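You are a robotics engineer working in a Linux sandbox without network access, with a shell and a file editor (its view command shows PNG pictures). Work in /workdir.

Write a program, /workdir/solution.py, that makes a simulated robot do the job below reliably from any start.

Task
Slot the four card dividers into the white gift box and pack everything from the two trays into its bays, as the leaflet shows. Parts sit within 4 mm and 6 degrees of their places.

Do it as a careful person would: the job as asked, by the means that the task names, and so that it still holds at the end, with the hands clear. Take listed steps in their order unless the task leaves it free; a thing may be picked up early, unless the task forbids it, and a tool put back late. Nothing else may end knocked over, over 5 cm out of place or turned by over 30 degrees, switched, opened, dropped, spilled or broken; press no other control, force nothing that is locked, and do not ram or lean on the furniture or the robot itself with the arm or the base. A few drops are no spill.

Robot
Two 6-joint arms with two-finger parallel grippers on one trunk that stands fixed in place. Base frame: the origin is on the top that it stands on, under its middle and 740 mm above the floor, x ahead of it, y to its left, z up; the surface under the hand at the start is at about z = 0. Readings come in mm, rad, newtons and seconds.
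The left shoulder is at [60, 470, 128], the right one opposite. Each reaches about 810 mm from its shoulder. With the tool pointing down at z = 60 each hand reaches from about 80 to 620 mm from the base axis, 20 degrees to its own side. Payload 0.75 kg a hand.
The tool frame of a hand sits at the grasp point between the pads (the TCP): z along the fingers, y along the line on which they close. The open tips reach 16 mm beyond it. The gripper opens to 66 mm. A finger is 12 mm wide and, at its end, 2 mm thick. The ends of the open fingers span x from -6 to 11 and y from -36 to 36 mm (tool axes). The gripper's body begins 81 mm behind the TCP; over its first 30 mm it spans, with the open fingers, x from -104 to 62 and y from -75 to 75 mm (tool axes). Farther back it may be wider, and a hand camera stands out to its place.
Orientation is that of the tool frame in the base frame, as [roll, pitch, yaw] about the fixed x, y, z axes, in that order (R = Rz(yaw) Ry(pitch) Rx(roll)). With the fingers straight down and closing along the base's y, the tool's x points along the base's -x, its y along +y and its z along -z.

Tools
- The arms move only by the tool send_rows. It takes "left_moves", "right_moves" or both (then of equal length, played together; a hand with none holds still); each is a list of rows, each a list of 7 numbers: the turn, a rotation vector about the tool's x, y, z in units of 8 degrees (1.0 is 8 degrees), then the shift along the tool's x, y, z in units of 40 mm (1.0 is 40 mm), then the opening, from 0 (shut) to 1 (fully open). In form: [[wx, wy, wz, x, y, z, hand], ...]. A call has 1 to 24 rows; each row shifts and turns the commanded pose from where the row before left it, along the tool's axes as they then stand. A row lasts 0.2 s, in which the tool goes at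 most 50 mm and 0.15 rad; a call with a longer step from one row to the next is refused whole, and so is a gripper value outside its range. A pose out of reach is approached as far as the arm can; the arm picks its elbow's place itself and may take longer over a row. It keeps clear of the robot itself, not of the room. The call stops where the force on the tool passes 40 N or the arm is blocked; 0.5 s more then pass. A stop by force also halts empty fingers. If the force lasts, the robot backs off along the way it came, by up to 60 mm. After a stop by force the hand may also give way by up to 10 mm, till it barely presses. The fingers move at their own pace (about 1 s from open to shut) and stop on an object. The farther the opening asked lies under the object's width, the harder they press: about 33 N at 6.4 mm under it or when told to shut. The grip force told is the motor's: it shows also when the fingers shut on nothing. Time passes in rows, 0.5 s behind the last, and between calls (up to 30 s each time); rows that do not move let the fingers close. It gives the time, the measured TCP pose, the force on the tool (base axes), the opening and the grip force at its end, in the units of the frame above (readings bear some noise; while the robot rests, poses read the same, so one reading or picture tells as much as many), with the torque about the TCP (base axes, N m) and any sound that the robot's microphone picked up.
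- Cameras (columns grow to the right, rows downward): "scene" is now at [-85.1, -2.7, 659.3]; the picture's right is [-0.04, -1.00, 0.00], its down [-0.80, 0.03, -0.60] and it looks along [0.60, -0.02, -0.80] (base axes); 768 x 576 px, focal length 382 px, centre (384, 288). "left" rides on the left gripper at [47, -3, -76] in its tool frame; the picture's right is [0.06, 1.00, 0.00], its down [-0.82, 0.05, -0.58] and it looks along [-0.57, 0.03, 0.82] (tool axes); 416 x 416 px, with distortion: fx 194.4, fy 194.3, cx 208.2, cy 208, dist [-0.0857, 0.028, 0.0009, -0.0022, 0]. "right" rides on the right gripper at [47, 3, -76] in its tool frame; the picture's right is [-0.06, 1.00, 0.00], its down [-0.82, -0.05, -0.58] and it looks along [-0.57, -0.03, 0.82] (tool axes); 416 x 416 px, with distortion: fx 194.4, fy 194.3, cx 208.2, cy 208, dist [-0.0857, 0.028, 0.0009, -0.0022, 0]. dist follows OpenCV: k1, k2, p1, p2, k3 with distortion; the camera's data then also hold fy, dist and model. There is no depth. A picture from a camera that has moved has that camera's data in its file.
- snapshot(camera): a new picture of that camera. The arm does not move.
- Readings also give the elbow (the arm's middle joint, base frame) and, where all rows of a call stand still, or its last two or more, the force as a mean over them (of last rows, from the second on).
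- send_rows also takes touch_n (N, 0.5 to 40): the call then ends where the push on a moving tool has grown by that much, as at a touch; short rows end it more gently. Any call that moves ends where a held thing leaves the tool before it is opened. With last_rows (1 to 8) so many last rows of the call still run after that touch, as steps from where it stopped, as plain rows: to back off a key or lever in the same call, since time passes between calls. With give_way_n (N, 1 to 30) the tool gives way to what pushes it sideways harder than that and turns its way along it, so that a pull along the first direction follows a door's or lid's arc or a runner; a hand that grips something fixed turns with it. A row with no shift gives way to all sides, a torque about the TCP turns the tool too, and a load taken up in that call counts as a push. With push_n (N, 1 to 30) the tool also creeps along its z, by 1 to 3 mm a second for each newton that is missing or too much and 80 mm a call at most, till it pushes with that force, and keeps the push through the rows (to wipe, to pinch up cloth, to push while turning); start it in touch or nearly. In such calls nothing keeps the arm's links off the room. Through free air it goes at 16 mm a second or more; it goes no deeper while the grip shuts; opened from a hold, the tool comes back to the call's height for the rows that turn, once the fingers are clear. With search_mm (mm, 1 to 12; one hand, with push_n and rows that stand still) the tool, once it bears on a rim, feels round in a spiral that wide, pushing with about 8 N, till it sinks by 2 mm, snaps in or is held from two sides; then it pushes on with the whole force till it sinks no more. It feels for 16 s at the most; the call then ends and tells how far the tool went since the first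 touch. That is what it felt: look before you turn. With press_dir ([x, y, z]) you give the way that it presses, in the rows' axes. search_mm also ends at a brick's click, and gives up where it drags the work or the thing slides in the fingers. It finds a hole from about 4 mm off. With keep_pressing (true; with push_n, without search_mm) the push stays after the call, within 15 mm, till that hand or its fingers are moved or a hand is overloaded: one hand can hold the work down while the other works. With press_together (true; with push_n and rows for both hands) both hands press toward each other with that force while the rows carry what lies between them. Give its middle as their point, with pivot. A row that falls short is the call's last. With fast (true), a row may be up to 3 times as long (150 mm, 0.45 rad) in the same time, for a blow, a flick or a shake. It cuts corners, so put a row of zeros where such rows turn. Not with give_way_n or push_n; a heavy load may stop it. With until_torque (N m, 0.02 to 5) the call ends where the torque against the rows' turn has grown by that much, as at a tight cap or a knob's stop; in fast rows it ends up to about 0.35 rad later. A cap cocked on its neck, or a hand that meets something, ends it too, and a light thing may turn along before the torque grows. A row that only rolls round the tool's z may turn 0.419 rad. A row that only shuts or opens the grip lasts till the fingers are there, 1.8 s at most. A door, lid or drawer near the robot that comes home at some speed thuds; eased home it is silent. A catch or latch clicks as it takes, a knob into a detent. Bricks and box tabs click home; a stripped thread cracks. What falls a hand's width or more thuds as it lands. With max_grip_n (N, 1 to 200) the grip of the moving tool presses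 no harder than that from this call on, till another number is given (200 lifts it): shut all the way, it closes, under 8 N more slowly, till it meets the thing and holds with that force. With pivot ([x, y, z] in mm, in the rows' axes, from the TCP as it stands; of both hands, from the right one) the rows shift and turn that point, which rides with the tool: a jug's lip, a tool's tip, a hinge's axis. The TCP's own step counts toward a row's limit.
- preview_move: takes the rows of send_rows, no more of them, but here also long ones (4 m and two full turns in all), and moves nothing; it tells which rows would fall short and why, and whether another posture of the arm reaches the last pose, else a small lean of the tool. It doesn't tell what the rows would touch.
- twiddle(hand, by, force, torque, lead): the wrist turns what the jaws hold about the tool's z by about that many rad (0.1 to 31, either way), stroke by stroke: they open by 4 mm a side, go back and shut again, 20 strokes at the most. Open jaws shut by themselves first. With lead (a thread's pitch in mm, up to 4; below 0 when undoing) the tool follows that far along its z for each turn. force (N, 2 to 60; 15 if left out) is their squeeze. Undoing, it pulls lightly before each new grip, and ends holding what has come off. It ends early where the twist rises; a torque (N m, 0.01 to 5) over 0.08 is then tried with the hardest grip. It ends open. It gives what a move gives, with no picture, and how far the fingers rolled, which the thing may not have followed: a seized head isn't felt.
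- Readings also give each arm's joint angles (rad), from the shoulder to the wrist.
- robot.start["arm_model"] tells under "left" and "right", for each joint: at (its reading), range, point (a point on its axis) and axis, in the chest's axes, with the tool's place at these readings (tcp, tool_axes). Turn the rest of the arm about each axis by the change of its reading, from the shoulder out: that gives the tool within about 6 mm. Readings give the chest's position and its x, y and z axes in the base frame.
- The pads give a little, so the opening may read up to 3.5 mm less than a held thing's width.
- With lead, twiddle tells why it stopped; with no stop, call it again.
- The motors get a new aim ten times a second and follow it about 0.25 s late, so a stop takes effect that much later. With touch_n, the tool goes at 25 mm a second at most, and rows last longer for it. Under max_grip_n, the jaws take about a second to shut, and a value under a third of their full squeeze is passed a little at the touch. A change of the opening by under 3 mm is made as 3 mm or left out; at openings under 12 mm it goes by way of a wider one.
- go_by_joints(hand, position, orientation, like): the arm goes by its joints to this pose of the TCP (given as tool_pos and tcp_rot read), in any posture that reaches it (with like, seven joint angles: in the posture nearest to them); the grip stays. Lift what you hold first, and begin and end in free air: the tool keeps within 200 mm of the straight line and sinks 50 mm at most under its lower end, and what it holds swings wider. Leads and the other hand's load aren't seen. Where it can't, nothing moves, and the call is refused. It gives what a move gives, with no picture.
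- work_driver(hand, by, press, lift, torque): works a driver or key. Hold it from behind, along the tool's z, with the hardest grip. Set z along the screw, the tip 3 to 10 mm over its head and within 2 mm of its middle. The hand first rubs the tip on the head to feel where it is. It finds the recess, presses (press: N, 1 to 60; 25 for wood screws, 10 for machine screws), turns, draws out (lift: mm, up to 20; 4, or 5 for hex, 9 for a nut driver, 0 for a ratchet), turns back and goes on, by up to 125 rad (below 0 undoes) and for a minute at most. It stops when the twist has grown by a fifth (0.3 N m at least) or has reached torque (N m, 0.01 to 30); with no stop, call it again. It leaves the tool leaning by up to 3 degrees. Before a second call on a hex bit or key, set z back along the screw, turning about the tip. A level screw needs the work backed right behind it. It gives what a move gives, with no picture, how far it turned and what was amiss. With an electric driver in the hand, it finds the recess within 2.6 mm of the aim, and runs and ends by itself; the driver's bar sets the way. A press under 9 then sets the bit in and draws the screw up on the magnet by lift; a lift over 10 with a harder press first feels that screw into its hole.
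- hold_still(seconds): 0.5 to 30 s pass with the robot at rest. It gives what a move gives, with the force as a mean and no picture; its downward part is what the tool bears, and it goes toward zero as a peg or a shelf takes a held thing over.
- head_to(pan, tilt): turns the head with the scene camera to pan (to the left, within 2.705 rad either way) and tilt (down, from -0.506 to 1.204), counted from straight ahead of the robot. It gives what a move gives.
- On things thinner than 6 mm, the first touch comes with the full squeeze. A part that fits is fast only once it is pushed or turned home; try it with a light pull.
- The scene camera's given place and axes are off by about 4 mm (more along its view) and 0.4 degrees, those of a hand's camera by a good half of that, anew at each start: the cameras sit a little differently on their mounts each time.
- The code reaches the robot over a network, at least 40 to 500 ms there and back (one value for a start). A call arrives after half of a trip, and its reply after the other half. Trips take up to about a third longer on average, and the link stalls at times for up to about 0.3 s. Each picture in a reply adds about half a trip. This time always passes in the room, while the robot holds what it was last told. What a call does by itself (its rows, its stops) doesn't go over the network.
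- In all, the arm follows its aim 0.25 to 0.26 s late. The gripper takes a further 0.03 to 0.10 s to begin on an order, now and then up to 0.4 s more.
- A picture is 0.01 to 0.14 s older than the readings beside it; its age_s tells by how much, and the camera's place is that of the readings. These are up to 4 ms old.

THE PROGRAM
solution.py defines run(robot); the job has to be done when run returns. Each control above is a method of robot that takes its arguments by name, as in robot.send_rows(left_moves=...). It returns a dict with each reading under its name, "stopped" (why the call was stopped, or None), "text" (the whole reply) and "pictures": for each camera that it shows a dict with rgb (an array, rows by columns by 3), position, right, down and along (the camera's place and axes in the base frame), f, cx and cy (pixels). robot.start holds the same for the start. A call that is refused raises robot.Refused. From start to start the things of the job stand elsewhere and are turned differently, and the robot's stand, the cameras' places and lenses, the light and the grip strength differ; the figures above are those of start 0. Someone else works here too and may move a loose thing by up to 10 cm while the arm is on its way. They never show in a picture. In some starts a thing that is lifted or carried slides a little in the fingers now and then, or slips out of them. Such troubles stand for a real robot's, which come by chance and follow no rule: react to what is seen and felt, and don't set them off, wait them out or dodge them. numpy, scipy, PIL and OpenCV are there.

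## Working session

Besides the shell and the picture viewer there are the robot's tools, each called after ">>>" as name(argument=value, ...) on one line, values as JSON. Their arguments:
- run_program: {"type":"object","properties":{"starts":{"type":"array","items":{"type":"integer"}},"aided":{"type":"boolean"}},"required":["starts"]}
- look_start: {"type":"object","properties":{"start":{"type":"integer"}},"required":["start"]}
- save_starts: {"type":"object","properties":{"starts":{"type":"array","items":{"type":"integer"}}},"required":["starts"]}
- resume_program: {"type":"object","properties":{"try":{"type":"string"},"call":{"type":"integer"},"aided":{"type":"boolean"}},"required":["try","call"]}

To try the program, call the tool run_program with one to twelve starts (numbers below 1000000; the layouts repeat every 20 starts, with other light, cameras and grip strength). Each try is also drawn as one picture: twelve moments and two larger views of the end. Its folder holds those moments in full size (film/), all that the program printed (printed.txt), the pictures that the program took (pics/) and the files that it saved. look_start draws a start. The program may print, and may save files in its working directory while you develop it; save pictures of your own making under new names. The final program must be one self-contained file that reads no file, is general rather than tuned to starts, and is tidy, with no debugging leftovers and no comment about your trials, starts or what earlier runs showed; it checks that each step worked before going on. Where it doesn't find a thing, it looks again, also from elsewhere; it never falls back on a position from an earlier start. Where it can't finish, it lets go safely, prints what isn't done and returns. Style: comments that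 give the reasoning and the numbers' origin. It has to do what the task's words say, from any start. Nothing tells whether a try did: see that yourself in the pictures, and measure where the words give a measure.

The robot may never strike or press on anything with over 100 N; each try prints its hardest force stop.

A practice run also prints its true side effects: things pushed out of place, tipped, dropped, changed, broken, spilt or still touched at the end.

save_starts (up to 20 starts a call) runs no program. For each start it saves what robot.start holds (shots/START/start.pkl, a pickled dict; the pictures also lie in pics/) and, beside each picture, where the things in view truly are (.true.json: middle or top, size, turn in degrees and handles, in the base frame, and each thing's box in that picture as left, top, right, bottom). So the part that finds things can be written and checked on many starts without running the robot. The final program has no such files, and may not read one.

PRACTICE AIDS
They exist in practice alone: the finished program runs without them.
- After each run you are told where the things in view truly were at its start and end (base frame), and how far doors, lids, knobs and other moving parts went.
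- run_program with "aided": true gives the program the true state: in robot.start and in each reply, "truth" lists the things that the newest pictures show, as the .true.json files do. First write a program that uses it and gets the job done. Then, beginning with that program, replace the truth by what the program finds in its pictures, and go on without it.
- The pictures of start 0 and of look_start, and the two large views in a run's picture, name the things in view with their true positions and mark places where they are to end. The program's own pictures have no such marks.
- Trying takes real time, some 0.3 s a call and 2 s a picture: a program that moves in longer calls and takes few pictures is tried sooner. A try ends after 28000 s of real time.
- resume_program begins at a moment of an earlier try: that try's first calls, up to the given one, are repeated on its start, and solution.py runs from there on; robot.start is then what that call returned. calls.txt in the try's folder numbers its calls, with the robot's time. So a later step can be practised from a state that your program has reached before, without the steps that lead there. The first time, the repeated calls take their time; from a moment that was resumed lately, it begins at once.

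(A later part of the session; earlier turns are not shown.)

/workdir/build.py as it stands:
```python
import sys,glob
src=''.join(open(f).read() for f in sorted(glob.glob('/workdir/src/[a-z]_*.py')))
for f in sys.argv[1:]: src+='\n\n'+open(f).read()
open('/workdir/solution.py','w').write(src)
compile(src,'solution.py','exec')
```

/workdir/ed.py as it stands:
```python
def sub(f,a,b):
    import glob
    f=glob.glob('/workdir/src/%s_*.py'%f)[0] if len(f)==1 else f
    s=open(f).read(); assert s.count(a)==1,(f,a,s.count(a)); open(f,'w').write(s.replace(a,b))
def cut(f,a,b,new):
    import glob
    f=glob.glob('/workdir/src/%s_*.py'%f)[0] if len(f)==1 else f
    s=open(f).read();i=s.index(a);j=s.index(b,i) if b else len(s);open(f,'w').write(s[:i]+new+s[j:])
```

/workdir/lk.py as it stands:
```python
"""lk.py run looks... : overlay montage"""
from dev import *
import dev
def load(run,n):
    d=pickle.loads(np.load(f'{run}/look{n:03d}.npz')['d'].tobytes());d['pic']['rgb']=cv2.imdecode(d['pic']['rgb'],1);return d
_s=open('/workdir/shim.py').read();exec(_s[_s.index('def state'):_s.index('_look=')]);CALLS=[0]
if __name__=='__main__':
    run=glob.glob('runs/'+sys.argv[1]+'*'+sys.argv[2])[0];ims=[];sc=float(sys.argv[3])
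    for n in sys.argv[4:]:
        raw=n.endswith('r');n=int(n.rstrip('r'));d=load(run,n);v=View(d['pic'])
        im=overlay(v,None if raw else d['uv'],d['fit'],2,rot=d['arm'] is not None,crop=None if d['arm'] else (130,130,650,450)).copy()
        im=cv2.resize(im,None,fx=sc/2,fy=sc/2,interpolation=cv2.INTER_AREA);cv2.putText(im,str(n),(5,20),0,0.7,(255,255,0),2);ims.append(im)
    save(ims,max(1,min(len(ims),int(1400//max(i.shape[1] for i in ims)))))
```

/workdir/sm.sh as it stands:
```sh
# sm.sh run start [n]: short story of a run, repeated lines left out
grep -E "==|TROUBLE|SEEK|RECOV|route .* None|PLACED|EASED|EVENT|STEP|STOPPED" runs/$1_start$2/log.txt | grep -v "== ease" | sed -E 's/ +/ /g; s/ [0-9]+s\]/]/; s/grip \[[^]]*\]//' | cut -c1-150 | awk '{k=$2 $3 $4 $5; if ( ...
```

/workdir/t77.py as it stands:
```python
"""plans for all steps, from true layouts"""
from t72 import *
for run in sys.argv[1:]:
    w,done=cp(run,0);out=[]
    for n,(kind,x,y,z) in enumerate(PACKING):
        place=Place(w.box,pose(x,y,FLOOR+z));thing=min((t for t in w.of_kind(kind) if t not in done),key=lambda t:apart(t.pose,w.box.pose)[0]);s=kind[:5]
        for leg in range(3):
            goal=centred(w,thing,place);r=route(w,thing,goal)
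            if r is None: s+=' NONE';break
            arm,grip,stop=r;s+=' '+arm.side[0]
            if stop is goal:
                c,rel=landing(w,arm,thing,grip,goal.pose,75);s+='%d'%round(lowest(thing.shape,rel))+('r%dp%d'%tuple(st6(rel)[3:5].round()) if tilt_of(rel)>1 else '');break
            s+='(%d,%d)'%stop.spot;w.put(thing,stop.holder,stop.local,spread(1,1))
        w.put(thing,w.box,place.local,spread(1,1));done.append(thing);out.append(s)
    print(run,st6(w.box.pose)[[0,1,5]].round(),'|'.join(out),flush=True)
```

```bash
cd /workdir && export OMP_NUM_THREADS=1 OPENBLAS_NUM_THREADS=1 && python3 - <<'EOF'
from ed import *
cut('drops.py','PLANS=','_full=',"""PLANS=[[(0,0),(4,.15),(6,0)],[(3,0),(5,0),(16,0)],[(1,.3),(9,0),(13,0)],[(3,.3),(4,.3),(17,.15)],[(2,-1),(8,0),(18,0)],[(4,0),(7,.15),(10,.15)],[(16,-1),(5,-1),(12,0)],[(8,None),(19,.3),(0,.6)]]
""")
EOF
python3 build.py shim.py drops.py && cp -r src src_031 && timeout 500 python3 t77.py 030_start32 030_start25
```

```text
030_start32 [314. -50.  -5.] short l(0,81) r0|short l0|short l0|long  l0|tube r(135,0) l24r8p0|tube r15|charg l23r8p0|charg l19|inser l(135,0) r0|denta r0r20p0|cotto r0r-20p0|comb r5r0p5|cable l(135,0) r1r20p0|tea r0r-8p0|towel r0r12p0|towel r3r0p-15|batte l(135,0) r9|batte l(135,0) r13|bottl r0|bottl r0
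030_start25 [329. -40.   1.] short l(0,34) r0|short l0|short l0|long  l0|tube r(135,0) l24r8p0|tube r17|charg l23r8p0|charg l19|inser l(135,0) r0|denta r0r20p0|cotto r0r-20p0|comb r5r0p5|cable l(135,0) r1r20p0|tea r0r-8p0|towel r0r12p0|towel r3r0p-15|batte l(135,0) r9|batte l(135,0) r13|bottl r0|bottl r0
```

>>> run_program(starts=[20,21,22,23,24,25,26,27], aided=true)

```text
start 20: the program ran to its end; ended at 1682 s after 727 calls; force stops 0; side effects: none; picture: runs/031_start20/film.png
truly, at the start (base frame, mm): white gift box middle [377.0, -21.0, 31.0], turned -78.0 degrees; short divider middle [442.0, 290.0, 22.0], turned -90.0 degrees; short divider middle [410.0, 290.0, 22.0], turned -90.0 degrees; short divider middle [378.0, 291.0, 22.0], turned -90.0 degrees; long divider middle [475.0, 290.0, 22.0], turned -90.0 degrees; bottle insert middle [259.0, 204.0, 19.0], turned -90.0 degrees; gift bottle middle [255.0, -384.0, 46.0], turned -87.0 degrees; gift bottle middle [258.0, -444.0, 46.0], turned -87.0 degrees; spare battery middle [287.0, 399.0, 36.0], turned -90.0 degrees; travel charger middle [322.0, 283.0, 16.0], turned -90.0 degrees; cream gift tube middle [418.0, -223.0, 18.0], turned -87.0 degrees; spare battery middle [286.0, 341.0, 36.0], turned -90.0 degrees; travel charger middle [258.0, 284.0, 16.0], turned -90.0 degrees; cream gift tube middle [422.0, -287.0, 18.0], turned -87.0 degrees; coiled cable middle [325.0, 203.0, 13.0], turned 0.0 degrees; tea carton middle [329.0, -411.0, 19.0], turned 3.0 degrees
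truly, at the end (base frame, mm): white gift box middle [376.0, -12.0, 31.0], turned -76.0 degrees; short divider middle [442.0, 290.0, 22.0], turned -90.0 degrees; short divider middle [410.0, 290.0, 22.0], turned -90.0 degrees; short divider middle [389.0, -68.0, 22.0], turned 14.0 degrees; long divider middle [473.0, 290.0, 22.0], turned -90.0 degrees; bottle insert middle [259.0, 204.0, 19.0], turned -90.0 degrees; gift bottle middle [255.0, -384.0, 46.0], turned -87.0 degrees; gift bottle middle [258.0, -444.0, 46.0], turned -87.0 degrees; spare battery middle [287.0, 399.0, 36.0], turned -90.0 degrees; travel charger middle [293.0, 74.0, 16.0], turned -76.0 degrees; cream gift tube middle [429.0, -151.0, 5.0], turned 100.0 degrees; spare battery middle [286.0, 341.0, 36.0], turned -90.0 degrees; travel charger middle [258.0, 284.0, 16.0], turned -90.0 degrees; cream gift tube middle [422.0, -287.0, 18.0], turned -87.0 degrees; coiled cable middle [325.0, 203.0, 13.0], turned 0.0 degrees; tea carton middle [329.0, -411.0, 19.0], turned 3.0 degrees

start 21: the program ran to its end; ended at 1538 s after 531 calls; force stops 0; side effects: none; picture: runs/031_start21/film.png
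truly, at the start (base frame, mm): white gift box middle [342.0, -49.0, 31.0], turned -92.0 degrees; short divider middle [439.0, 248.0, 22.0], turned -91.0 degrees; short divider middle [407.0, 248.0, 22.0], turned -91.0 degrees; short divider middle [375.0, 249.0, 22.0], turned -91.0 degrees; long divider middle [471.0, 247.0, 22.0], turned -91.0 degrees; bottle insert middle [255.0, 164.0, 19.0], turned -91.0 degrees; gift bottle middle [251.0, -383.0, 46.0], turned -92.0 degrees; gift bottle middle [250.0, -443.0, 46.0], turned -92.0 degrees; spare battery middle [285.0, 359.0, 36.0], turned -91.0 degrees; travel charger middle [318.0, 242.0, 16.0], turned -91.0 degrees; cream gift tube middle [426.0, -235.0, 18.0], turned -92.0 degrees; spare battery middle [284.0, 301.0, 36.0], turned -91.0 degrees; travel charger middle [254.0, 244.0, 16.0], turned -91.0 degrees; cream gift tube middle [425.0, -299.0, 18.0], turned -92.0 degrees; coiled cable middle [321.0, 162.0, 13.0], turned -1.0 degrees; tea carton middle [323.0, -415.0, 19.0], turned -2.0 degrees
truly, at the end (base frame, mm): white gift box middle [344.0, -49.0, 31.0], turned -91.0 degrees; short divider middle [439.0, 248.0, 22.0], turned -91.0 degrees; short divider middle [407.0, 248.0, 22.0], turned -91.0 degrees; short divider middle [375.0, 249.0, 22.0], turned -91.0 degrees; long divider middle [316.0, -49.0, 22.0], turned -91.0 degrees; bottle insert middle [255.0, 164.0, 19.0], turned -91.0 degrees; gift bottle middle [251.0, -383.0, 46.0], turned -92.0 degrees; gift bottle middle [250.0, -443.0, 46.0], turned -92.0 degrees; spare battery middle [285.0, 359.0, 36.0], turned -91.0 degrees; travel charger middle [318.0, 242.0, 16.0], turned -91.0 degrees; cream gift tube middle [112.0, -228.0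, 54.0], turned 45.0 degrees; spare battery middle [375.0, -158.0, 36.0], turned -91.0 degrees; travel charger middle [254.0, 244.0, 16.0], turned -91.0 degrees; cream gift tube middle [425.0, -299.0, 18.0], turned -92.0 degrees; coiled cable middle [321.0, 162.0, 13.0], turned -1.0 degrees; tea carton middle [323.0, -415.0, 19.0], turned -2.0 degrees

start 22: the program ran to its end; ended at 619 s after 353 calls; force stops 0; side effects: none; picture: runs/031_start22/film.png
truly, at the start (base frame, mm): white gift box middle [323.0, -42.0, 31.0], turned -90.0 degrees; short divider middle [433.0, 265.0, 22.0], turned -87.0 degrees; short divider middle [401.0, 263.0, 22.0], turned -87.0 degrees; short divider middle [369.0, 261.0, 22.0], turned -87.0 degrees; long divider middle [465.0, 266.0, 22.0], turned -87.0 degrees; bottle insert middle [255.0, 168.0, 19.0], turned -87.0 degrees; gift bottle middle [252.0, -422.0, 46.0], turned -91.0 degrees; gift bottle middle [251.0, -482.0, 46.0], turned -91.0 degrees; spare battery middle [272.0, 365.0, 36.0], turned -87.0 degrees; travel charger middle [313.0, 251.0, 16.0], turned -87.0 degrees; cream gift tube middle [425.0, -272.0, 18.0], turned -91.0 degrees; spare battery middle [275.0, 307.0, 36.0], turned -87.0 degrees; travel charger middle [249.0, 248.0, 16.0], turned -87.0 degrees; cream gift tube middle [424.0, -336.0, 18.0], turned -91.0 degrees; coiled cable middle [321.0, 171.0, 13.0], turned 3.0 degrees; tea carton middle [323.0, -453.0, 19.0], turned -1.0 degrees
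truly, at the end (base frame, mm): white gift box middle [322.0, -42.0, 31.0], turned -90.0 degrees; short divider middle [433.0, 265.0, 22.0], turned -87.0 degrees; short divider middle [401.0, 263.0, 22.0], turned -87.0 degrees; short divider middle [369.0, 261.0, 22.0], turned -87.0 degrees; long divider middle [295.0, -42.0, 22.0], turned -90.0 degrees; bottle insert middle [255.0, 168.0, 19.0], turned -87.0 degrees; gift bottle middle [252.0, -422.0, 46.0], turned -91.0 degrees; gift bottle middle [251.0, -482.0, 46.0], turned -91.0 degrees; spare battery middle [272.0, 365.0, 36.0], turned -87.0 degrees; travel charger middle [313.0, 251.0, 16.0], turned -87.0 degrees; cream gift tube middle [353.0, 22.0, 18.0], turned -88.0 degrees; spare battery middle [354.0, -151.0, 36.0], turned -90.0 degrees; travel charger middle [249.0, 248.0, 16.0], turned -87.0 degrees; cream gift tube middle [424.0, -336.0, 18.0], turned -91.0 degrees; coiled cable middle [321.0, 171.0, 13.0], turned 3.0 degrees; tea carton middle [323.0, -453.0, 19.0], turned -1.0 degrees

start 23: the program ran to its end; ended at 649 s after 310 calls; force stops 0; side effects: none; picture: runs/031_start23/film.png
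truly, at the start (base frame, mm): white gift box middle [339.0, -73.0, 31.0], turned -95.0 degrees; short divider middle [437.0, 267.0, 22.0], turned -92.0 degrees; short divider middle [405.0, 268.0, 22.0], turned -92.0 degrees; short divider middle [373.0, 269.0, 22.0], turned -92.0 degrees; long divider middle [470.0, 266.0, 22.0], turned -92.0 degrees; bottle insert middle [252.0, 185.0, 19.0], turned -92.0 degrees; gift bottle middle [254.0, -425.0, 46.0], turned -91.0 degrees; gift bottle middle [254.0, -485.0, 46.0], turned -91.0 degrees; spare battery middle [284.0, 380.0, 36.0], turned -92.0 degrees; travel charger middle [317.0, 263.0, 16.0], turned -92.0 degrees; cream gift tube middle [427.0, -274.0, 18.0], turned -91.0 degrees; spare battery middle [283.0, 322.0, 36.0], turned -92.0 degrees; travel charger middle [253.0, 265.0, 16.0], turned -92.0 degrees; cream gift tube middle [426.0, -338.0, 18.0], turned -91.0 degrees; coiled cable middle [318.0, 183.0, 13.0], turned -2.0 degrees; tea carton middle [326.0, -455.0, 19.0], turned -1.0 degrees
truly, at the end (base frame, mm): white gift box middle [341.0, -70.0, 31.0], turned -95.0 degrees; short divider middle [436.0, 267.0, 22.0], turned -92.0 degrees; short divider middle [404.0, 268.0, 22.0], turned -92.0 degrees; short divider middle [344.0, -36.0, 22.0], turned -5.0 degrees; long divider middle [468.0, 266.0, 22.0], turned -92.0 degrees; bottle insert middle [252.0, 185.0, 19.0], turned -92.0 degrees; gift bottle middle [254.0, -425.0, 46.0], turned -91.0 degrees; gift bottle middle [254.0, -485.0, 46.0], turned -91.0 degrees; spare battery middle [284.0, 380.0, 36.0], turned -92.0 degrees; travel charger middle [316.0, 263.0, 16.0], turned -92.0 degrees; cream gift tube middle [427.0, -274.0,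 18.0], turned -91.0 degrees; spare battery middle [282.0, 322.0, 36.0], turned -92.0 degrees; travel charger middle [252.0, 265.0, 16.0], turned -92.0 degrees; cream gift tube middle [426.0, -338.0, 18.0], turned -91.0 degrees; coiled cable middle [318.0, 183.0, 13.0], turned -2.0 degrees; tea carton middle [278.0, -97.0, 19.0], turned -95.0 degrees

start 24: the program ran to its end; ended at 489 s after 245 calls; force stops 0; side effects: none; picture: runs/031_start24/film.png
truly, at the start (base frame, mm): white gift box middle [364.0, -41.0, 31.0], turned -95.0 degrees; short divider middle [440.0, 265.0, 22.0], turned -90.0 degrees; short divider middle [408.0, 265.0, 22.0], turned -90.0 degrees; short divider middle [376.0, 265.0, 22.0], turned -90.0 degrees; long divider middle [473.0, 265.0, 22.0], turned -90.0 degrees; bottle insert middle [258.0, 177.0, 19.0], turned -90.0 degrees; gift bottle middle [260.0, -390.0, 46.0], turned -90.0 degrees; gift bottle middle [260.0, -450.0, 46.0], turned -90.0 degrees; spare battery middle [284.0, 373.0, 36.0], turned -90.0 degrees; travel charger middle [320.0, 257.0, 16.0], turned -90.0 degrees; cream gift tube middle [431.0, -237.0, 18.0], turned -90.0 degrees; spare battery middle [284.0, 315.0, 36.0], turned -90.0 degrees; travel charger middle [256.0, 257.0, 16.0], turned -90.0 degrees; cream gift tube middle [431.0, -301.0, 18.0], turned -90.0 degrees; coiled cable middle [324.0, 177.0, 13.0], turned 0.0 degrees; tea carton middle [332.0, -420.0, 19.0], turned 0.0 degrees
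truly, at the end (base frame, mm): white gift box middle [364.0, -41.0, 31.0], turned -95.0 degrees; short divider middle [440.0, 265.0, 22.0], turned -90.0 degrees; short divider middle [408.0, 265.0, 22.0], turned -90.0 degrees; short divider middle [372.0, 178.0, 50.0], turned -91.0 degrees; long divider middle [473.0, 265.0, 22.0], turned -90.0 degrees; bottle insert middle [258.0, 177.0, 19.0], turned -90.0 degrees; gift bottle middle [260.0, -390.0, 46.0], turned -90.0 degrees; gift bottle middle [260.0, -450.0, 46.0], turned -90.0 degrees; spare battery middle [284.0, 373.0, 36.0], turned -90.0 degrees; travel charger middle [320.0, 257.0, 16.0], turned -90.0 degrees; cream gift tube middle [431.0, -237.0, 18.0], turned -90.0 degrees; spare battery middle [284.0, 315.0, 36.0], turned -90.0 degrees; travel charger middle [256.0, 257.0, 16.0], turned -90.0 degrees; cream gift tube middle [431.0, -301.0, 18.0], turned -90.0 degrees; coiled cable middle [324.0, 177.0, 13.0], turned 0.0 degrees; tea carton middle [300.0, -68.0, 19.0], turned -95.0 degrees

start 25: the program ran to its end; ended at 707 s after 386 calls; force stops 0; side effects: none; picture: runs/031_start25/film.png
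truly, at the start (base frame, mm): white gift box middle [335.0, -43.0, 31.0], turned -89.0 degrees; short divider middle [438.0, 262.0, 22.0], turned -91.0 degrees; short divider middle [406.0, 263.0, 22.0], turned -91.0 degrees; short divider middle [374.0, 263.0, 22.0], turned -91.0 degrees; long divider middle [471.0, 262.0, 22.0], turned -91.0 degrees; bottle insert middle [255.0, 177.0, 19.0], turned -91.0 degrees; gift bottle middle [250.0, -381.0, 46.0], turned -93.0 degrees; gift bottle middle [246.0, -441.0, 46.0], turned -93.0 degrees; spare battery middle [284.0, 372.0, 36.0], turned -91.0 degrees; travel charger middle [318.0, 256.0, 16.0], turned -91.0 degrees; cream gift tube middle [429.0, -239.0, 18.0], turned -93.0 degrees; spare battery middle [283.0, 314.0, 36.0], turned -91.0 degrees; travel charger middle [254.0, 257.0, 16.0], turned -91.0 degrees; cream gift tube middle [425.0, -303.0, 18.0], turned -93.0 degrees; coiled cable middle [321.0, 176.0, 13.0], turned -1.0 degrees; tea carton middle [320.0, -416.0, 19.0], turned -3.0 degrees
truly, at the end (base frame, mm): white gift box middle [334.0, -44.0, 31.0], turned -89.0 degrees; short divider middle [438.0, 262.0, 22.0], turned -91.0 degrees; short divider middle [406.0, 263.0, 22.0], turned -91.0 degrees; short divider middle [333.0, 37.0, 22.0], turned 1.0 degrees; long divider middle [470.0, 262.0, 22.0], turned -91.0 degrees; bottle insert middle [276.0, -137.0, 19.0], turned -89.0 degrees; gift bottle middle [250.0, -382.0, 46.0], turned -93.0 degrees; gift bottle middle [246.0, -441.0, 46.0], turned -93.0 degrees; spare battery middle [284.0, 372.0, 36.0], turned -91.0 degrees; travel charger middle [318.0, 256.0, 16.0], turned -91.0 degrees; cream gift tube middle [429.0, -239.0, 18.0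], turned -93.0 degrees; spare battery middle [283.0, 314.0, 36.0], turned -91.0 degrees; travel charger middle [254.0, 257.0, 16.0], turned -91.0 degrees; cream gift tube middle [425.0, -303.0, 18.0], turned -93.0 degrees; coiled cable middle [321.0, 176.0, 13.0], turned -1.0 degrees; tea carton middle [320.0, -416.0, 19.0], turned -3.0 degrees

start 26: the program ran to its end; ended at 739 s after 433 calls; force stops 0; side effects: none; picture: runs/031_start26/film.png
truly, at the start (base frame, mm): white gift box middle [326.0, -45.0, 31.0], turned -93.0 degrees; short divider middle [439.0, 249.0, 22.0], turned -90.0 degrees; short divider middle [407.0, 249.0, 22.0], turned -90.0 degrees; short divider middle [375.0, 250.0, 22.0], turned -90.0 degrees; long divider middle [472.0, 249.0, 22.0], turned -90.0 degrees; bottle insert middle [256.0, 163.0, 19.0], turned -90.0 degrees; gift bottle middle [245.0, -389.0, 46.0], turned -95.0 degrees; gift bottle middle [240.0, -449.0, 46.0], turned -95.0 degrees; spare battery middle [284.0, 358.0, 36.0], turned -90.0 degrees; travel charger middle [319.0, 242.0, 16.0], turned -90.0 degrees; cream gift tube middle [428.0, -252.0, 18.0], turned -95.0 degrees; spare battery middle [283.0, 300.0, 36.0], turned -90.0 degrees; travel charger middle [255.0, 243.0, 16.0], turned -90.0 degrees; cream gift tube middle [423.0, -315.0, 18.0], turned -95.0 degrees; coiled cable middle [322.0, 162.0, 13.0], turned 0.0 degrees; tea carton middle [314.0, -425.0, 19.0], turned -5.0 degrees
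truly, at the end (base frame, mm): white gift box middle [326.0, -45.0, 31.0], turned -93.0 degrees; short divider middle [439.0, 249.0, 22.0], turned -90.0 degrees; short divider middle [407.0, 249.0, 22.0], turned -90.0 degrees; short divider middle [375.0, 250.0, 22.0], turned -90.0 degrees; long divider middle [299.0, -44.0, 22.0], turned -93.0 degrees; bottle insert middle [256.0, 163.0, 19.0], turned -90.0 degrees; gift bottle middle [245.0, -389.0, 46.0], turned -95.0 degrees; gift bottle middle [240.0, -449.0, 46.0], turned -95.0 degrees; spare battery middle [284.0, 358.0, 36.0], turned -90.0 degrees; travel charger middle [319.0, 242.0, 16.0], turned -90.0 degrees; cream gift tube middle [363.0, 16.0, 18.0], turned -91.0 degrees; spare battery middle [354.0, -155.0, 36.0], turned -93.0 degrees; travel charger middle [255.0, 243.0, 16.0], turned -90.0 degrees; cream gift tube middle [423.0, -315.0, 18.0], turned -95.0 degrees; coiled cable middle [322.0, 162.0, 13.0], turned 0.0 degrees; tea carton middle [314.0, -425.0, 19.0], turned -5.0 degrees

start 27: the program ran to its end; ended at 980 s after 536 calls; force stops 0; side effects: none; picture: runs/031_start27/film.png
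truly, at the start (base frame, mm): white gift box middle [340.0, -36.0, 31.0], turned -85.0 degrees; short divider middle [436.0, 261.0, 22.0], turned -89.0 degrees; short divider middle [404.0, 261.0, 22.0], turned -89.0 degrees; short divider middle [372.0, 260.0, 22.0], turned -89.0 degrees; long divider middle [468.0, 262.0, 22.0], turned -89.0 degrees; bottle insert middle [255.0, 170.0, 19.0], turned -89.0 degrees; gift bottle middle [250.0, -387.0, 46.0], turned -89.0 degrees; gift bottle middle [251.0, -447.0, 46.0], turned -89.0 degrees; spare battery middle [278.0, 367.0, 36.0], turned -89.0 degrees; travel charger middle [316.0, 251.0, 16.0], turned -89.0 degrees; cream gift tube middle [419.0, -233.0, 18.0], turned -89.0 degrees; spare battery middle [279.0, 309.0, 36.0], turned -89.0 degrees; travel charger middle [252.0, 250.0, 16.0], turned -89.0 degrees; cream gift tube middle [420.0, -297.0, 18.0], turned -89.0 degrees; coiled cable middle [321.0, 171.0, 13.0], turned 1.0 degrees; tea carton middle [322.0, -417.0, 19.0], turned 1.0 degrees
truly, at the end (base frame, mm): white gift box middle [341.0, -35.0, 31.0], turned -85.0 degrees; short divider middle [436.0, 261.0, 22.0], turned -89.0 degrees; short divider middle [404.0, 261.0, 22.0], turned -89.0 degrees; short divider middle [372.0, 260.0, 22.0], turned -89.0 degrees; long divider middle [314.0, -38.0, 22.0], turned -85.0 degrees; bottle insert middle [255.0, 170.0, 19.0], turned -89.0 degrees; gift bottle middle [250.0, -387.0, 46.0], turned -89.0 degrees; gift bottle middle [251.0, -447.0, 46.0], turned -89.0 degrees; spare battery middle [278.0, 367.0, 36.0], turned -89.0 degrees; travel charger middle [316.0, 251.0, 16.0], turned -89.0 degrees; cream gift tube middle [366.0, 34.0, 18.0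], turned -87.0 degrees; spare battery middle [384.0, -141.0, 36.0], turned -85.0 degrees; travel charger middle [252.0, 250.0, 16.0], turned -89.0 degrees; cream gift tube middle [420.0, -297.0, 18.0], turned -89.0 degrees; coiled cable middle [321.0, 171.0, 13.0], turned 1.0 degrees; tea carton middle [322.0, -417.0, 19.0], turned 1.0 degrees
The tube does not seem to sit exactly in its place.
```

```bash
cd /workdir && for s in 20 21 24; do echo "--- $s"; bash sm.sh 031 $s 45; done
```

```text
--- 20
[34] == take short divider left [377.3 291. 22. ]  [ 0. 0.1 -90.5] w 3
[51] TROUBLE EVENT dropped short divider 0
[56] SEEK short divider 0.76 [ -2.8 0.8 -115.2 -0.1 0.4 -0.6]
[56] SEEK short divider 0.76 [ -2.8 0.8 -115.2 -0.1 0.4 -0.6]
[62] RECOVERED short divider 6 s [378. 290.7 22. ] yaw -90 tilt 0 TRUE [ 66.3 304.9 21.9] yaw 77 tilt 0 est [ 66.7 305.8 21.9]
[62] == take short divider left [378. 290.7 22. ]  [ -0. -0. -90.3] w 3
[119] PLACED short divider 0.80/338 [-0. -0.2 0. 0.1 0.1 0. ]
[178] PLACED short divider 0.60/303 [ 0.2 -0.1 0. -0. -0.1 0.1]
[178] STEP OK
[179] == take tube right [ 418.1 -225.5 17. ]  [-0.1 -0. 2.3] w 23.5
[196] TROUBLE EVENT dropped tube 0.15
[201] SEEK tube 0.90 False
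[201] SEEK tube 0.90 False
[207] RECOVERED tube 41 s [ 413.5 -164.6 6.9] yaw 7 tilt 171 TRUE [ 4.4 -146.7 5.4] yaw -4 tilt 169 est [ 5.2 -147. 7.3]
[207] route 0.4 s None
[227] EASED tube 0.90/128 [10. -0.1 -0.1 -0.1 0. -0.6]
[227] TROUBLE no hand can take the tube to its place
[231] SEEK tube 0.90 [-0.1 1. -0.2 -0. -0. 0. ]
[237] RECOVERED tube 41 s [ 437.3 -158.9 6.9] yaw 8 tilt 171 TRUE [ 29. -146.3 5.4] yaw -4 tilt 169 est [ 29.4 -147.3 7.3]
[237] route 0.4 s None
[258] EASED tube 0.83/127 [-11.6 3.1 0.5 0.1 -0.3 0.2]
[258] TROUBLE no hand can take the tube to its place
[262] SEEK tube 0.83 [ 0.3 0.9 2.7 -0.1 0.3 -0.2]
[262] SEEK tube 0.83 False
[268] RECOVERED tube 42 s [ 411.3 -166. 6.9] yaw 7 tilt 171 TRUE [ 1.7 -148.3 5.4] yaw -5 tilt 169 est [ 1.6 -148.3 7.4]
[288] EASED tube 0.90/130 [ 8.2 -0.9 -0.1 -0. 0. -0.5]
[298] route 0.3 s None
[319] EASED tube 0.85/126 [-0.4 2.7 0.2 0.2 -0.1 0.7]
[323] SEEK tube 0.85 False
[323] SEEK tube 0.85 False
[329] RECOVERED tube 40 s [ 417.5 -164.8 6.9] yaw 7 tilt 171 TRUE [ 7.9 -147.7 5.4] yaw -6 tilt 169 est [ 7.7 -148.6 7.4]
[349] EASED tube 0.89/128 [13.6 -0.6 -0.2 -0. 0.1 -0.5]
[353] SEEK tube 0.89 False
[353] SEEK tube 0.89 False
[379] EASED tube 0.84/125 [-9.1 4.1 0.3 0. -0.2 0.1]
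[383] SEEK tube 0.84 [1.3 0.9 2.3 0.2 0.3 1.2]
[383] SEEK tube 0.84 False
[409] EASED tube 0.62/129 [10. -1.7 -0. -0.3 0. -2. ]
[413] SEEK tube 0.62 False
[413] SEEK tube 0.62 False
[419] RECOVERED tube 40 s [ 442.8 -156.5 6.9] yaw 9 tilt 171 TRUE [ 34.1 -145.5 5.4] yaw -3 tilt 169 est [ 34.4 -146.2 7.3]
[441] EASED tube 0.81/126 [-12.2 2.4 0.6 -0.1 -0.2 -0.1]
[445] SEEK tube 0.81 [-0.7 0.9 2.9 0. 0.3 -0.4]
[445] SEEK tube 0.81 False
[473] EASED tube 0.80/130 [11.5 0. -0.3 0. 0. 0.1]
--- 21
[34] == take long divider left [468.2 254.4 22.6]  [-0.3 7.9 88.9] w 3
[51] TROUBLE EVENT dropped long divider 0
[56] SEEK long divider 0.96 [ -1.7 -2.2 -114.7 -0.7 -0.5 -0.1]
[56] SEEK long divider 0.96 [-223. -301.9 -116.7 -0.7 -0.5 -0.6]
[62] RECOVERED long divider 7 s [467.3 256.5 22. ] yaw -1 tilt 0 TRUE [118.4 301.9 22.2] yaw 0 tilt 3 est [117.6 304. 22.2]
[62] == take long divider left [467.3 256.5 22. ]  [ 0. 8. 88.8] w 3
[150] PLACED long divider 0.84/547 [ 0.2 -0.4 -0.1 -0.1 0.1 0. ]
[150] STEP OK
[151] == take tube right [ 425.3 -230.1 16.7]  [-0.3 -8.1 -1.1] w 23.5
[168] TROUBLE EVENT dropped tube 0
[173] SEEK tube 0.90 [ -2.8 3.5 -116.2 -0.4 0.7 12.8]
[173] SEEK tube 0.90 [ -2.8 3.5 -116.2 -0.4 0.7 12.8]
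[179] RECOVERED tube 4 s [ 422. -218. 11.5] yaw 17 tilt 153 TRUE [ 80.4 -172.9 11.5] yaw 14 tilt 153 est [ 82.7 -173.1 12. ]
[179] == take tube right [ 422. -218. 11.5]  [25.8 -1.9 13.2] w 25
[206] PLACED tube 0.83/109 [-3. -0.7 0.6 0.1 -0.1 0.7]
[207] == take tube left [134.3 -3.4 5.6]  [ 0. 34.8 89.3] w 25
[220] TROUBLE there is no room for the tube
[220] TROUBLE there is no room for the tube
[235] PLACED tube 0.92/101 [ 0.1 -0.1 -0.1 -0. 0. -0.1]
[235] == take tube left [110.1 220.2 5.7]  [ 0. 44.7 -89.9] w 25
[261] PLACED tube 0.59/178 [ 0.1 -0. 0.7 0. -0. -0.2]
[289] PLACED tube 0.31/95 [ 0.1 0. 0.4 -0.2 -0.1 0. ]
[291] TROUBLE the tube is not where it should be
[296] SEEK tube 0.25 [ 1.8 0.1 21.6 -179. -0. 14.3]
[296] SEEK tube 0.25 [ 1.8 0.1 21.6 -179. -0. 14.3]
[308] TROUBLE the tube cannot be found
[324] TROUBLE the tube cannot be found
[408] SEEK tube 0.25 [-0.1 -0.4 0.9 1.5 0. 0. ]
[408] SEEK tube 0.25 [-0.1 -0.4 0.9 1.5 0. 0. ]
[420] STEP FAILED the tube cannot be found
[424] == take battery left [282.2 312.1 36.5]  [ 0.5 0.2 -1.6] w 28
[441] TROUBLE EVENT dropped battery 0
[446] SEEK tube 0.01 False
[446] SEEK battery 0.75 [ 0.1 2. -117.1 0.4 0.4 -0.6]
[446] SEEK battery 0.75 [ 0.1 2. -117.1 0.4 0.4 -0.6]
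[452] RECOVERED battery 4 s [280.9 308.7 36. ] yaw -1 tilt 0 TRUE [-66.6 347. 35.9] yaw 0 tilt 0 est [-67.3 347.7 35.9]
[452] == take battery left [280.9 308.7 36. ]  [-0. -0. -1.] w 28
[479] PLACED battery 0.90/113 [-0.6 1.9 -0.1 -0.1 0. 0. ]
[480] == take battery right [134.5 1.9 31.9]  [-0.1 0. 0. ] w 28
[526] PLACED battery 0.85/195 [-0.4 0.6 -0.1 -0.1 0.2 -0.1]
[526] STEP OK
--- 24
[34] == take short divider left [373. 267.8 22.1]  [ 0.2 -7.9 -90.2] w 3
[51] TROUBLE EVENT dropped short divider 0.3
[56] SEEK short divider 0.82 False
[56] SEEK short divider 0.82 False
[62] RECOVERED short divider 58 s [413.1 269.3 23.5] yaw -90 tilt 25 TRUE [ 18.3 308.6 22.4] yaw -85 tilt 0 est [ 26. 311.5 24. ]
[62] route 0.9 s None
[62] EASED short divider 0.82/195 [-5.1 12.8 -5.9 0. 0. 0. ]
[62] TROUBLE no hand can take the short divider to its place
[66] route 0.8 s None
[66] EASED short divider 0.94/6 [-14.1 4.6 -2.2 0. 0. 0. ]
[66] TROUBLE no hand can take the short divider to its place
[69] route 0.8 s None
[69] EASED short divider 0.92/3 [-14.1 4.6 -2.2 0. 0. 0. ]
[72] EASED short divider 0.93/4 [-5.2 12.8 -5.9 0. 0. 0. ]
[75] EASED short divider 0.92/6 [14.1 4.8 -2.1 0. 0. 0. ]
[78] route 0.7 s None
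[78] EASED short divider 0.94/6 [14.1 4.8 -2.1 0. 0. 0. ]
[81] EASED short divider 0.94/5 [14.1 4.8 -2.1 0. 0. 0. ]
[84] EASED short divider 0.93/4 [14.1 4.8 -2.1 0. 0. 0. ]
[87] EASED short divider 0.92/4 [14.1 4.8 -2.1 0. 0. 0. ]
[93] route 1.0 s None
[93] EASED short divider 0.94/5 [ 9.6 10.5 -4.8 0. 0. 0. ]
[99] route 0.7 s None
[99] STEP FAILED no hand can take the short divider to its place
[102] == take dental kit right [ 429.8 -357.3 12.1]  [-0.4 -7.7 0.1] w 27
[118] TROUBLE EVENT dropped dental kit 0
[123] SEEK dental kit 0.90 [ 1.4 -1.4 -116. 0. -0.3 0.2]
[123] SEEK dental kit 0.90 [ 1.4 -1.4 -116. 0. -0.3 0.2]
[129] RECOVERED dental kit 3 s [ 429.8 -357.1 12.2] yaw 0 tilt 0 
[129] == take dental kit right [ 429.8 -357.1 12.2]  [-0. -8. 0.2] w 27
[171] PLACED dental kit 0.90/188 [ 0.2 -0.3 0. -0. 0.1 0.4]
[171] STEP OK
[172] == take tea right [ 329.3 -419.5 19.4]  [ 0.2 0.3 90.5] w 38
[188] TROUBLE EVENT dropped tea 0
[193] SEEK tea 0.75 [ -0.2 2. -116.7 1. -0.3 1.3]
[193] SEEK tea 0.75 [ -0.2 2. -116.7 1. -0.3 1.3]
[199] RECOVERED tea 3 s [ 329.7 -421.1 19. ] yaw 91 tilt 0 TRUE [ -0.5 -382.4 19.5] yaw -84 tilt 0 est [ 0. -383.8 19.5]
[199] == take tea right [ 329.7 -421.1 19. ]  [-0. 0. 91.] w 38
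[240] PLACED tea 0.93/131 [-0.7 -0.2 -0.1 -0. 0.1 0. ]
[240] STEP OK
```

```bash
cd /workdir && for s in 22 23 25 26 27; do echo "--- $s"; bash sm.sh 031 $s 60 | grep -vE "SEEK|PLACED" | cut -c1-110; done; cat zm.py | head -30
```

```text
--- 22
[34] == take long divider left [465.4 271.4 22.5]  [-0.2 8. 92.9] w 3
[51] TROUBLE EVENT dropped long divider 0
[62] RECOVERED long divider 8 s [465.9 272.1 22. ] yaw 3 tilt 0 TRUE [142.9 308.6 23.3] yaw 2 tilt 3 est [142.
[62] == take long divider left [465.9 272.1 22. ]  [-0. 8. 92.8] w 3
[131] STEP OK
[132] == take tube right [ 428.6 -268.4 16.9]  [-0.3 -7.9 -0.8] w 23.5
[148] TROUBLE EVENT dropped tube 0
[159] RECOVERED tube 4 s [ 426.2 -267.3 17.8] yaw -3 tilt 0 TRUE [ 100.5 -229.3 19.2] yaw -3 tilt 2 est [ 101.
[159] == take tube right [ 426.2 -267.3 17.8]  [-0. -8. -2.8] w 23.5
[225] EASED tube 0.37/182 [-2.6 -3.9 -0.2 0.2 0.2 -3.7]
[249] EASED tube 0.41/177 [-2.5 1.3 -0.2 0.1 0. -3.6]
[249] STEP OK
[250] == take battery left [275.4 310.8 36.7]  [0.3 0.2 2.8] w 28
[267] TROUBLE EVENT dropped battery 0
[278] RECOVERED battery 4 s [275.6 311.3 36. ] yaw 3 tilt 0 TRUE [-46.6 350.1 36.3] yaw 2 tilt 0 est [-48.7 34
[278] == take battery left [275.6 311.3 36. ]  [-0. -0. 3.2] w 28
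[306] == take battery right [135.1 -0.3 32. ]  [ 0. -0. 0.2] w 28
--- 23
[34] == take short divider left [371. 273.1 22. ]  [ 0.1 -15.8 -91.7] w 3
[51] TROUBLE EVENT dropped short divider 0.3
[62] RECOVERED short divider 63 s [346.4 163.2 20.2] yaw -95 tilt 80 TRUE [-12.3 232.8 20. ] yaw -89 tilt 79 e
[62] == take short divider left [346.4 163.2 20.2]  [ -9.9 5.6 -95.2] w 36
[139] STEP OK
[140] == take dental kit right [ 425.8 -393.4 12.5]  [-0.3 0.1 -0.8] w 27
[158] TROUBLE EVENT dropped dental kit 0
[169] RECOVERED dental kit 3 s [ 427.4 -393.6 12.2] yaw -0 tilt 0 
[169] == take dental kit right [ 427.4 -393.6 12.2]  [-0. -0. -0.] w 27
[234] EASED dental kit 0.89/132 [-0.7 -2.3 -0. 0. 0. 0.1]
[234] STEP OK
[235] == take tea right [ 324.3 -454. 19.2]  [-0. 0.3 89.5] w 38
[252] TROUBLE EVENT dropped tea 0
[263] RECOVERED tea 27 s [ 327.7 -455. 19. ] yaw 91 tilt 0 TRUE [ 22. -385.5 18. ] yaw -83 tilt 0 est [ 22.3 -
[263] == take tea right [ 327.7 -455. 19. ]  [ 0. 0. 90.8] w 38
--- 25
[34] == take short divider left [368.3 267.5 22.1]  [ 0.3 0.1 -90.9] w 3
[50] TROUBLE EVENT dropped short divider -1
[61] RECOVERED short divider 6 s [366.8 267.4 22. ] yaw -91 tilt 0 TRUE [ 41.3 305.6 22.1] yaw 88 tilt 3 est [
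[61] == take short divider left [366.8 267.4 22. ]  [ 0. -0. -90.9] w 3
[118] STEP OK
[119] == take insert left [248.2 180.6 19.1]  [ 0.3 -0. -0.7] w 3
[136] TROUBLE EVENT dropped insert 0
[147] RECOVERED insert 5 s [247. 179. 19.] yaw -1 tilt 0 TRUE [-77.5 220.2 18.4] yaw -1 tilt 0 est [-78.4 220.
[147] == take insert left [247. 179. 19.]  [-0. 0. -1.1] w 3
[175] == take insert right [136.4 -0.2 15.1]  [ 0. -0. -0.2] w 3
[237] STEP OK
[238] == take bottle right [ 243. -379.8 46.1]  [-0.4 -0. -3.4] w 20
[255] TROUBLE EVENT dropped bottle 0
[265] TROUBLE the right arm was stopped: out of reach
[275] TROUBLE the right arm was stopped: out of reach
[378] STEP FAILED the right arm was stopped: out of reach
--- 26
[34] == take long divider left [472.4 251.7 22.3]  [-0.2 7.9 89.6] w 3
[51] TROUBLE EVENT dropped long divider 0
[62] RECOVERED long divider 8 s [472.1 250.9 22. ] yaw -0 tilt 0 TRUE [129. 300.4 22.6] yaw 3 tilt 1 est [128.
[62] == take long divider left [472.1 250.9 22. ]  [-0. 8. 89.6] w 3
[121] STEP OK
[122] == take tube right [ 431. -251. 17.2]  [-0.2 -7.9 -4.9] w 23.5
[138] TROUBLE EVENT dropped tube 0
[149] RECOVERED tube 4 s [ 430.4 -247.2 17.8] yaw -7 tilt 0 TRUE [ 111. -197.8 18.9] yaw -4 tilt 2 est [ 113.2
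[149] == take tube right [ 430.4 -247.2 17.8]  [-0. -8. -6.7] w 23.5
[215] EASED tube 0.49/179 [-1.4 -2.9 -0.2 0.2 0.1 -1.4]
[241] EASED tube 0.47/174 [-3.3 0.9 -0.2 0.2 0.1 -3.3]
[267] EASED tube 0.41/182 [-0.1 0.5 -0.2 0.1 -0. -3.6]
[267] STEP OK
[268] == take battery left [282.9 302.1 36.6]  [ 0.3 0.1 -0.4] w 28
[286] TROUBLE EVENT dropped battery 0
[297] RECOVERED battery 4 s [282.2 301.4 36. ] yaw -0 tilt 0 TRUE [-62. 342.2 35.8] yaw 2 tilt 0 est [-63. 342
[297] == take battery left [282.2 301.4 36. ]  [-0. -0. -0.3] w 28
[311] STOPPED stopped in row 8 (left hand): the held thing left the tool; the commanded pose is now the measur
[311] TROUBLE the left arm was stopped: stopped in row 8 (left hand): the held thing left the tool; the comman
[323] RECOVERED battery 41 s [136.8 182.2 50.3] yaw 92 tilt 90 TRUE [-200.5 216.9 49.4] yaw 13 tilt 90 est [-2
[386] == take battery right [134.3 0.4 31.9]  [-0. -0. -0.5] w 28
--- 27
[34] == take long divider left [462.9 261.4 22.6]  [-0.3 7.9 90.8] w 3
[51] TROUBLE EVENT dropped long divider 0
[62] RECOVERED long divider 9 s [461.5 261.4 22. ] yaw 1 tilt 0 TRUE [152.7 285.7 22.3] yaw -4 tilt 3 est [152
[62] == take long divider left [461.5 261.4 22. ]  [ 0. 8. 90.7] w 3
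[125] STEP OK
[126] == take tube right [ 413.5 -234.9 17.2]  [-0.2 -8.3 0.8] w 23.5
[143] TROUBLE EVENT dropped tube 0
[154] RECOVERED tube 4 s [ 412.1 -236.6 17.8] yaw 1 tilt 0 TRUE [ 57.3 -206.2 18.5] yaw -4 tilt 2 est [ 57.9 -
[154] == take tube right [ 412.1 -236.6 17.8]  [-0. -8. 0.6] w 23.5
[226] EASED tube 0.40/182 [-1.2 -3.4 -0.4 0.1 0.2 -3.1]
[252] EASED tube 0.38/168 [-3.5 3.3 -0.4 0.2 0.4 -6. ]
[276] EASED tube 0.40/170 [-2.7 4.1 -0.4 0.1 0.1 -9.2]
[301] EASED tube 0.39/171 [-2.4 3.5 -0.3 0.1 -0.1 -9.9]
[326] EASED tube 0.40/170 [ -1.9 3.5 -0.3 0.2 -0. -10.4]
[353] EASED tube 0.40/172 [-1.5 1.6 -0.3 0.1 -0.1 -9.6]
[379] EASED tube 0.42/174 [-1.6 1.9 -0.2 0.1 -0. -9.6]
[405] EASED tube 0.39/173 [-1.4 2.6 -0.3 0.1 -0.1 -9.1]
[433] EASED tube 0.40/169 [-1.6 3. -0.2 0.1 -0.2 -8.2]
[433] STEP OK
[434] == take battery left [272.9 309.2 36.2]  [-0. 0.2 0.5] w 28
[452] TROUBLE EVENT dropped battery 0
[463] RECOVERED battery 4 s [272.3 308.1 36. ] yaw 0 tilt 0 TRUE [-32.7 348.4 36.6] yaw -5 tilt 0 est [-32.1 3
[463] == take battery left [272.3 308.1 36. ]  [-0. -0. 0.1] w 28
[491] == take battery right [134.9 -0.1 31.9]  [-0. -0. 0.] w 28
"""zm.py cols size run:look[:x,y,z[:half]] ... : crops around a base point"""
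from lk import *
ims=[];S=int(sys.argv[2])
for a in sys.argv[3:]:
    a=a.split(':');run=glob.glob('runs/%s_start%s'%tuple(a[0].split('s')))[0];d=load(run,int(a[1]));w=restore(d['after']);arm=next((x for x in w.arms if x.side==d['arm']),None);v=w.view(d['pic'],arm);im=v.rgb
    if len(a)>2:
        c=v.project(np.array(eval(a[2]),float)).astype(int);h=int(a[3]) if len(a)>3 else 70;c=np.clip(c,h,np.array(im.shape[1::-1])-h);im=im[c[1]-h:c[1]+h,c[0]-h:c[0]+h]
    im=cv2.resize(im[::-1,::-1] if arm else im,(S,S*im.shape[0]//im.shape[1]),interpolation=cv2.INTER_CUBIC);cv2.putText(im,':'.join(a[:2]),(5,16),0,0.5,(255,255,0),1);ims.append(im)
save(ims,int(sys.argv[1]))
```

```bash
cd /workdir && grep -h "PLACED tube" runs/030_*/log.txt | awk '{printf "%s ", $5}'; echo; awk -F'[][ ]' '$2>=188 && $2<=226' runs/031_start27/log.txt | grep -E "follow|PLACED|CHASED|release|opened|look|drag" | sed -E 's/ +/ /g' | cut -c1-130 | head -50
```

```text
0.93/108 0.68/96 0.65/98 0.92/109 0.76/100 0.46/103 0.94/107 0.67/102 0.91/106 0.58/98 0.83/85 0.71/101 0.86/108 0.73/103 0.55/100 0.90/112 0.87/102 0.65/99 0.90/107 0.74/102 0.63/98 0.79/81 0.68/98 0.80/81 0.66/98 0.88/106 
[192 351s] look 65 left fit 0.65 innov 0.0 0.02 
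[192 351s] look 66 right fit 0.56 innov 0.3 0.05 
[192 351s] follow tube 0.46/100 on 0.61 TRUE [32.3 57.3 19.3] yaw 0 tilt 2 est [32.3 57.3 18.5]
[194 354s] opened TRUE [32.3 57.3 18.3] yaw 0 tilt 2 est [32.2 57.1 17.5]
[199 360s] look 67 left fit 0.68 innov 0.0 0.01 
[199 360s] look 68 right fit 0.70 innov 0.3 0.03 
[199 360s] follow tube 0.46/118 on 0.69 TRUE [31.3 57.4 18.3] yaw 0 tilt 2 est [31.4 57.9 17.7]
[199 360s] PLACED tube 0.46/118 [-1.1 0.1 -0.1 -0. -0.1 0.6]
[204 376s] look 69 right fit 0.66 innov 0.9 0.11 
[204 376s] look 70 left fit 0.67 innov 0.5 0.12 
[204 376s] follow tube 0.48/171 on 0.65 TRUE [31.3 57.4 18.3] yaw 0 tilt 2 est [31.9 57.6 17.3]
[221 406s] drag [1.6 0.1 0. ] went [1.6 0.1 0. ]
[226 412s] look 71 right fit 0.67 innov 0.0 0.01 
[226 412s] look 72 left fit 0.61 innov 0.6 0.17 
[226 412s] follow tube 0.40/182 on 0.63 TRUE [32.3 58.4 18.3] yaw 0 tilt 2 est [32.4 54.4 17.4]
```

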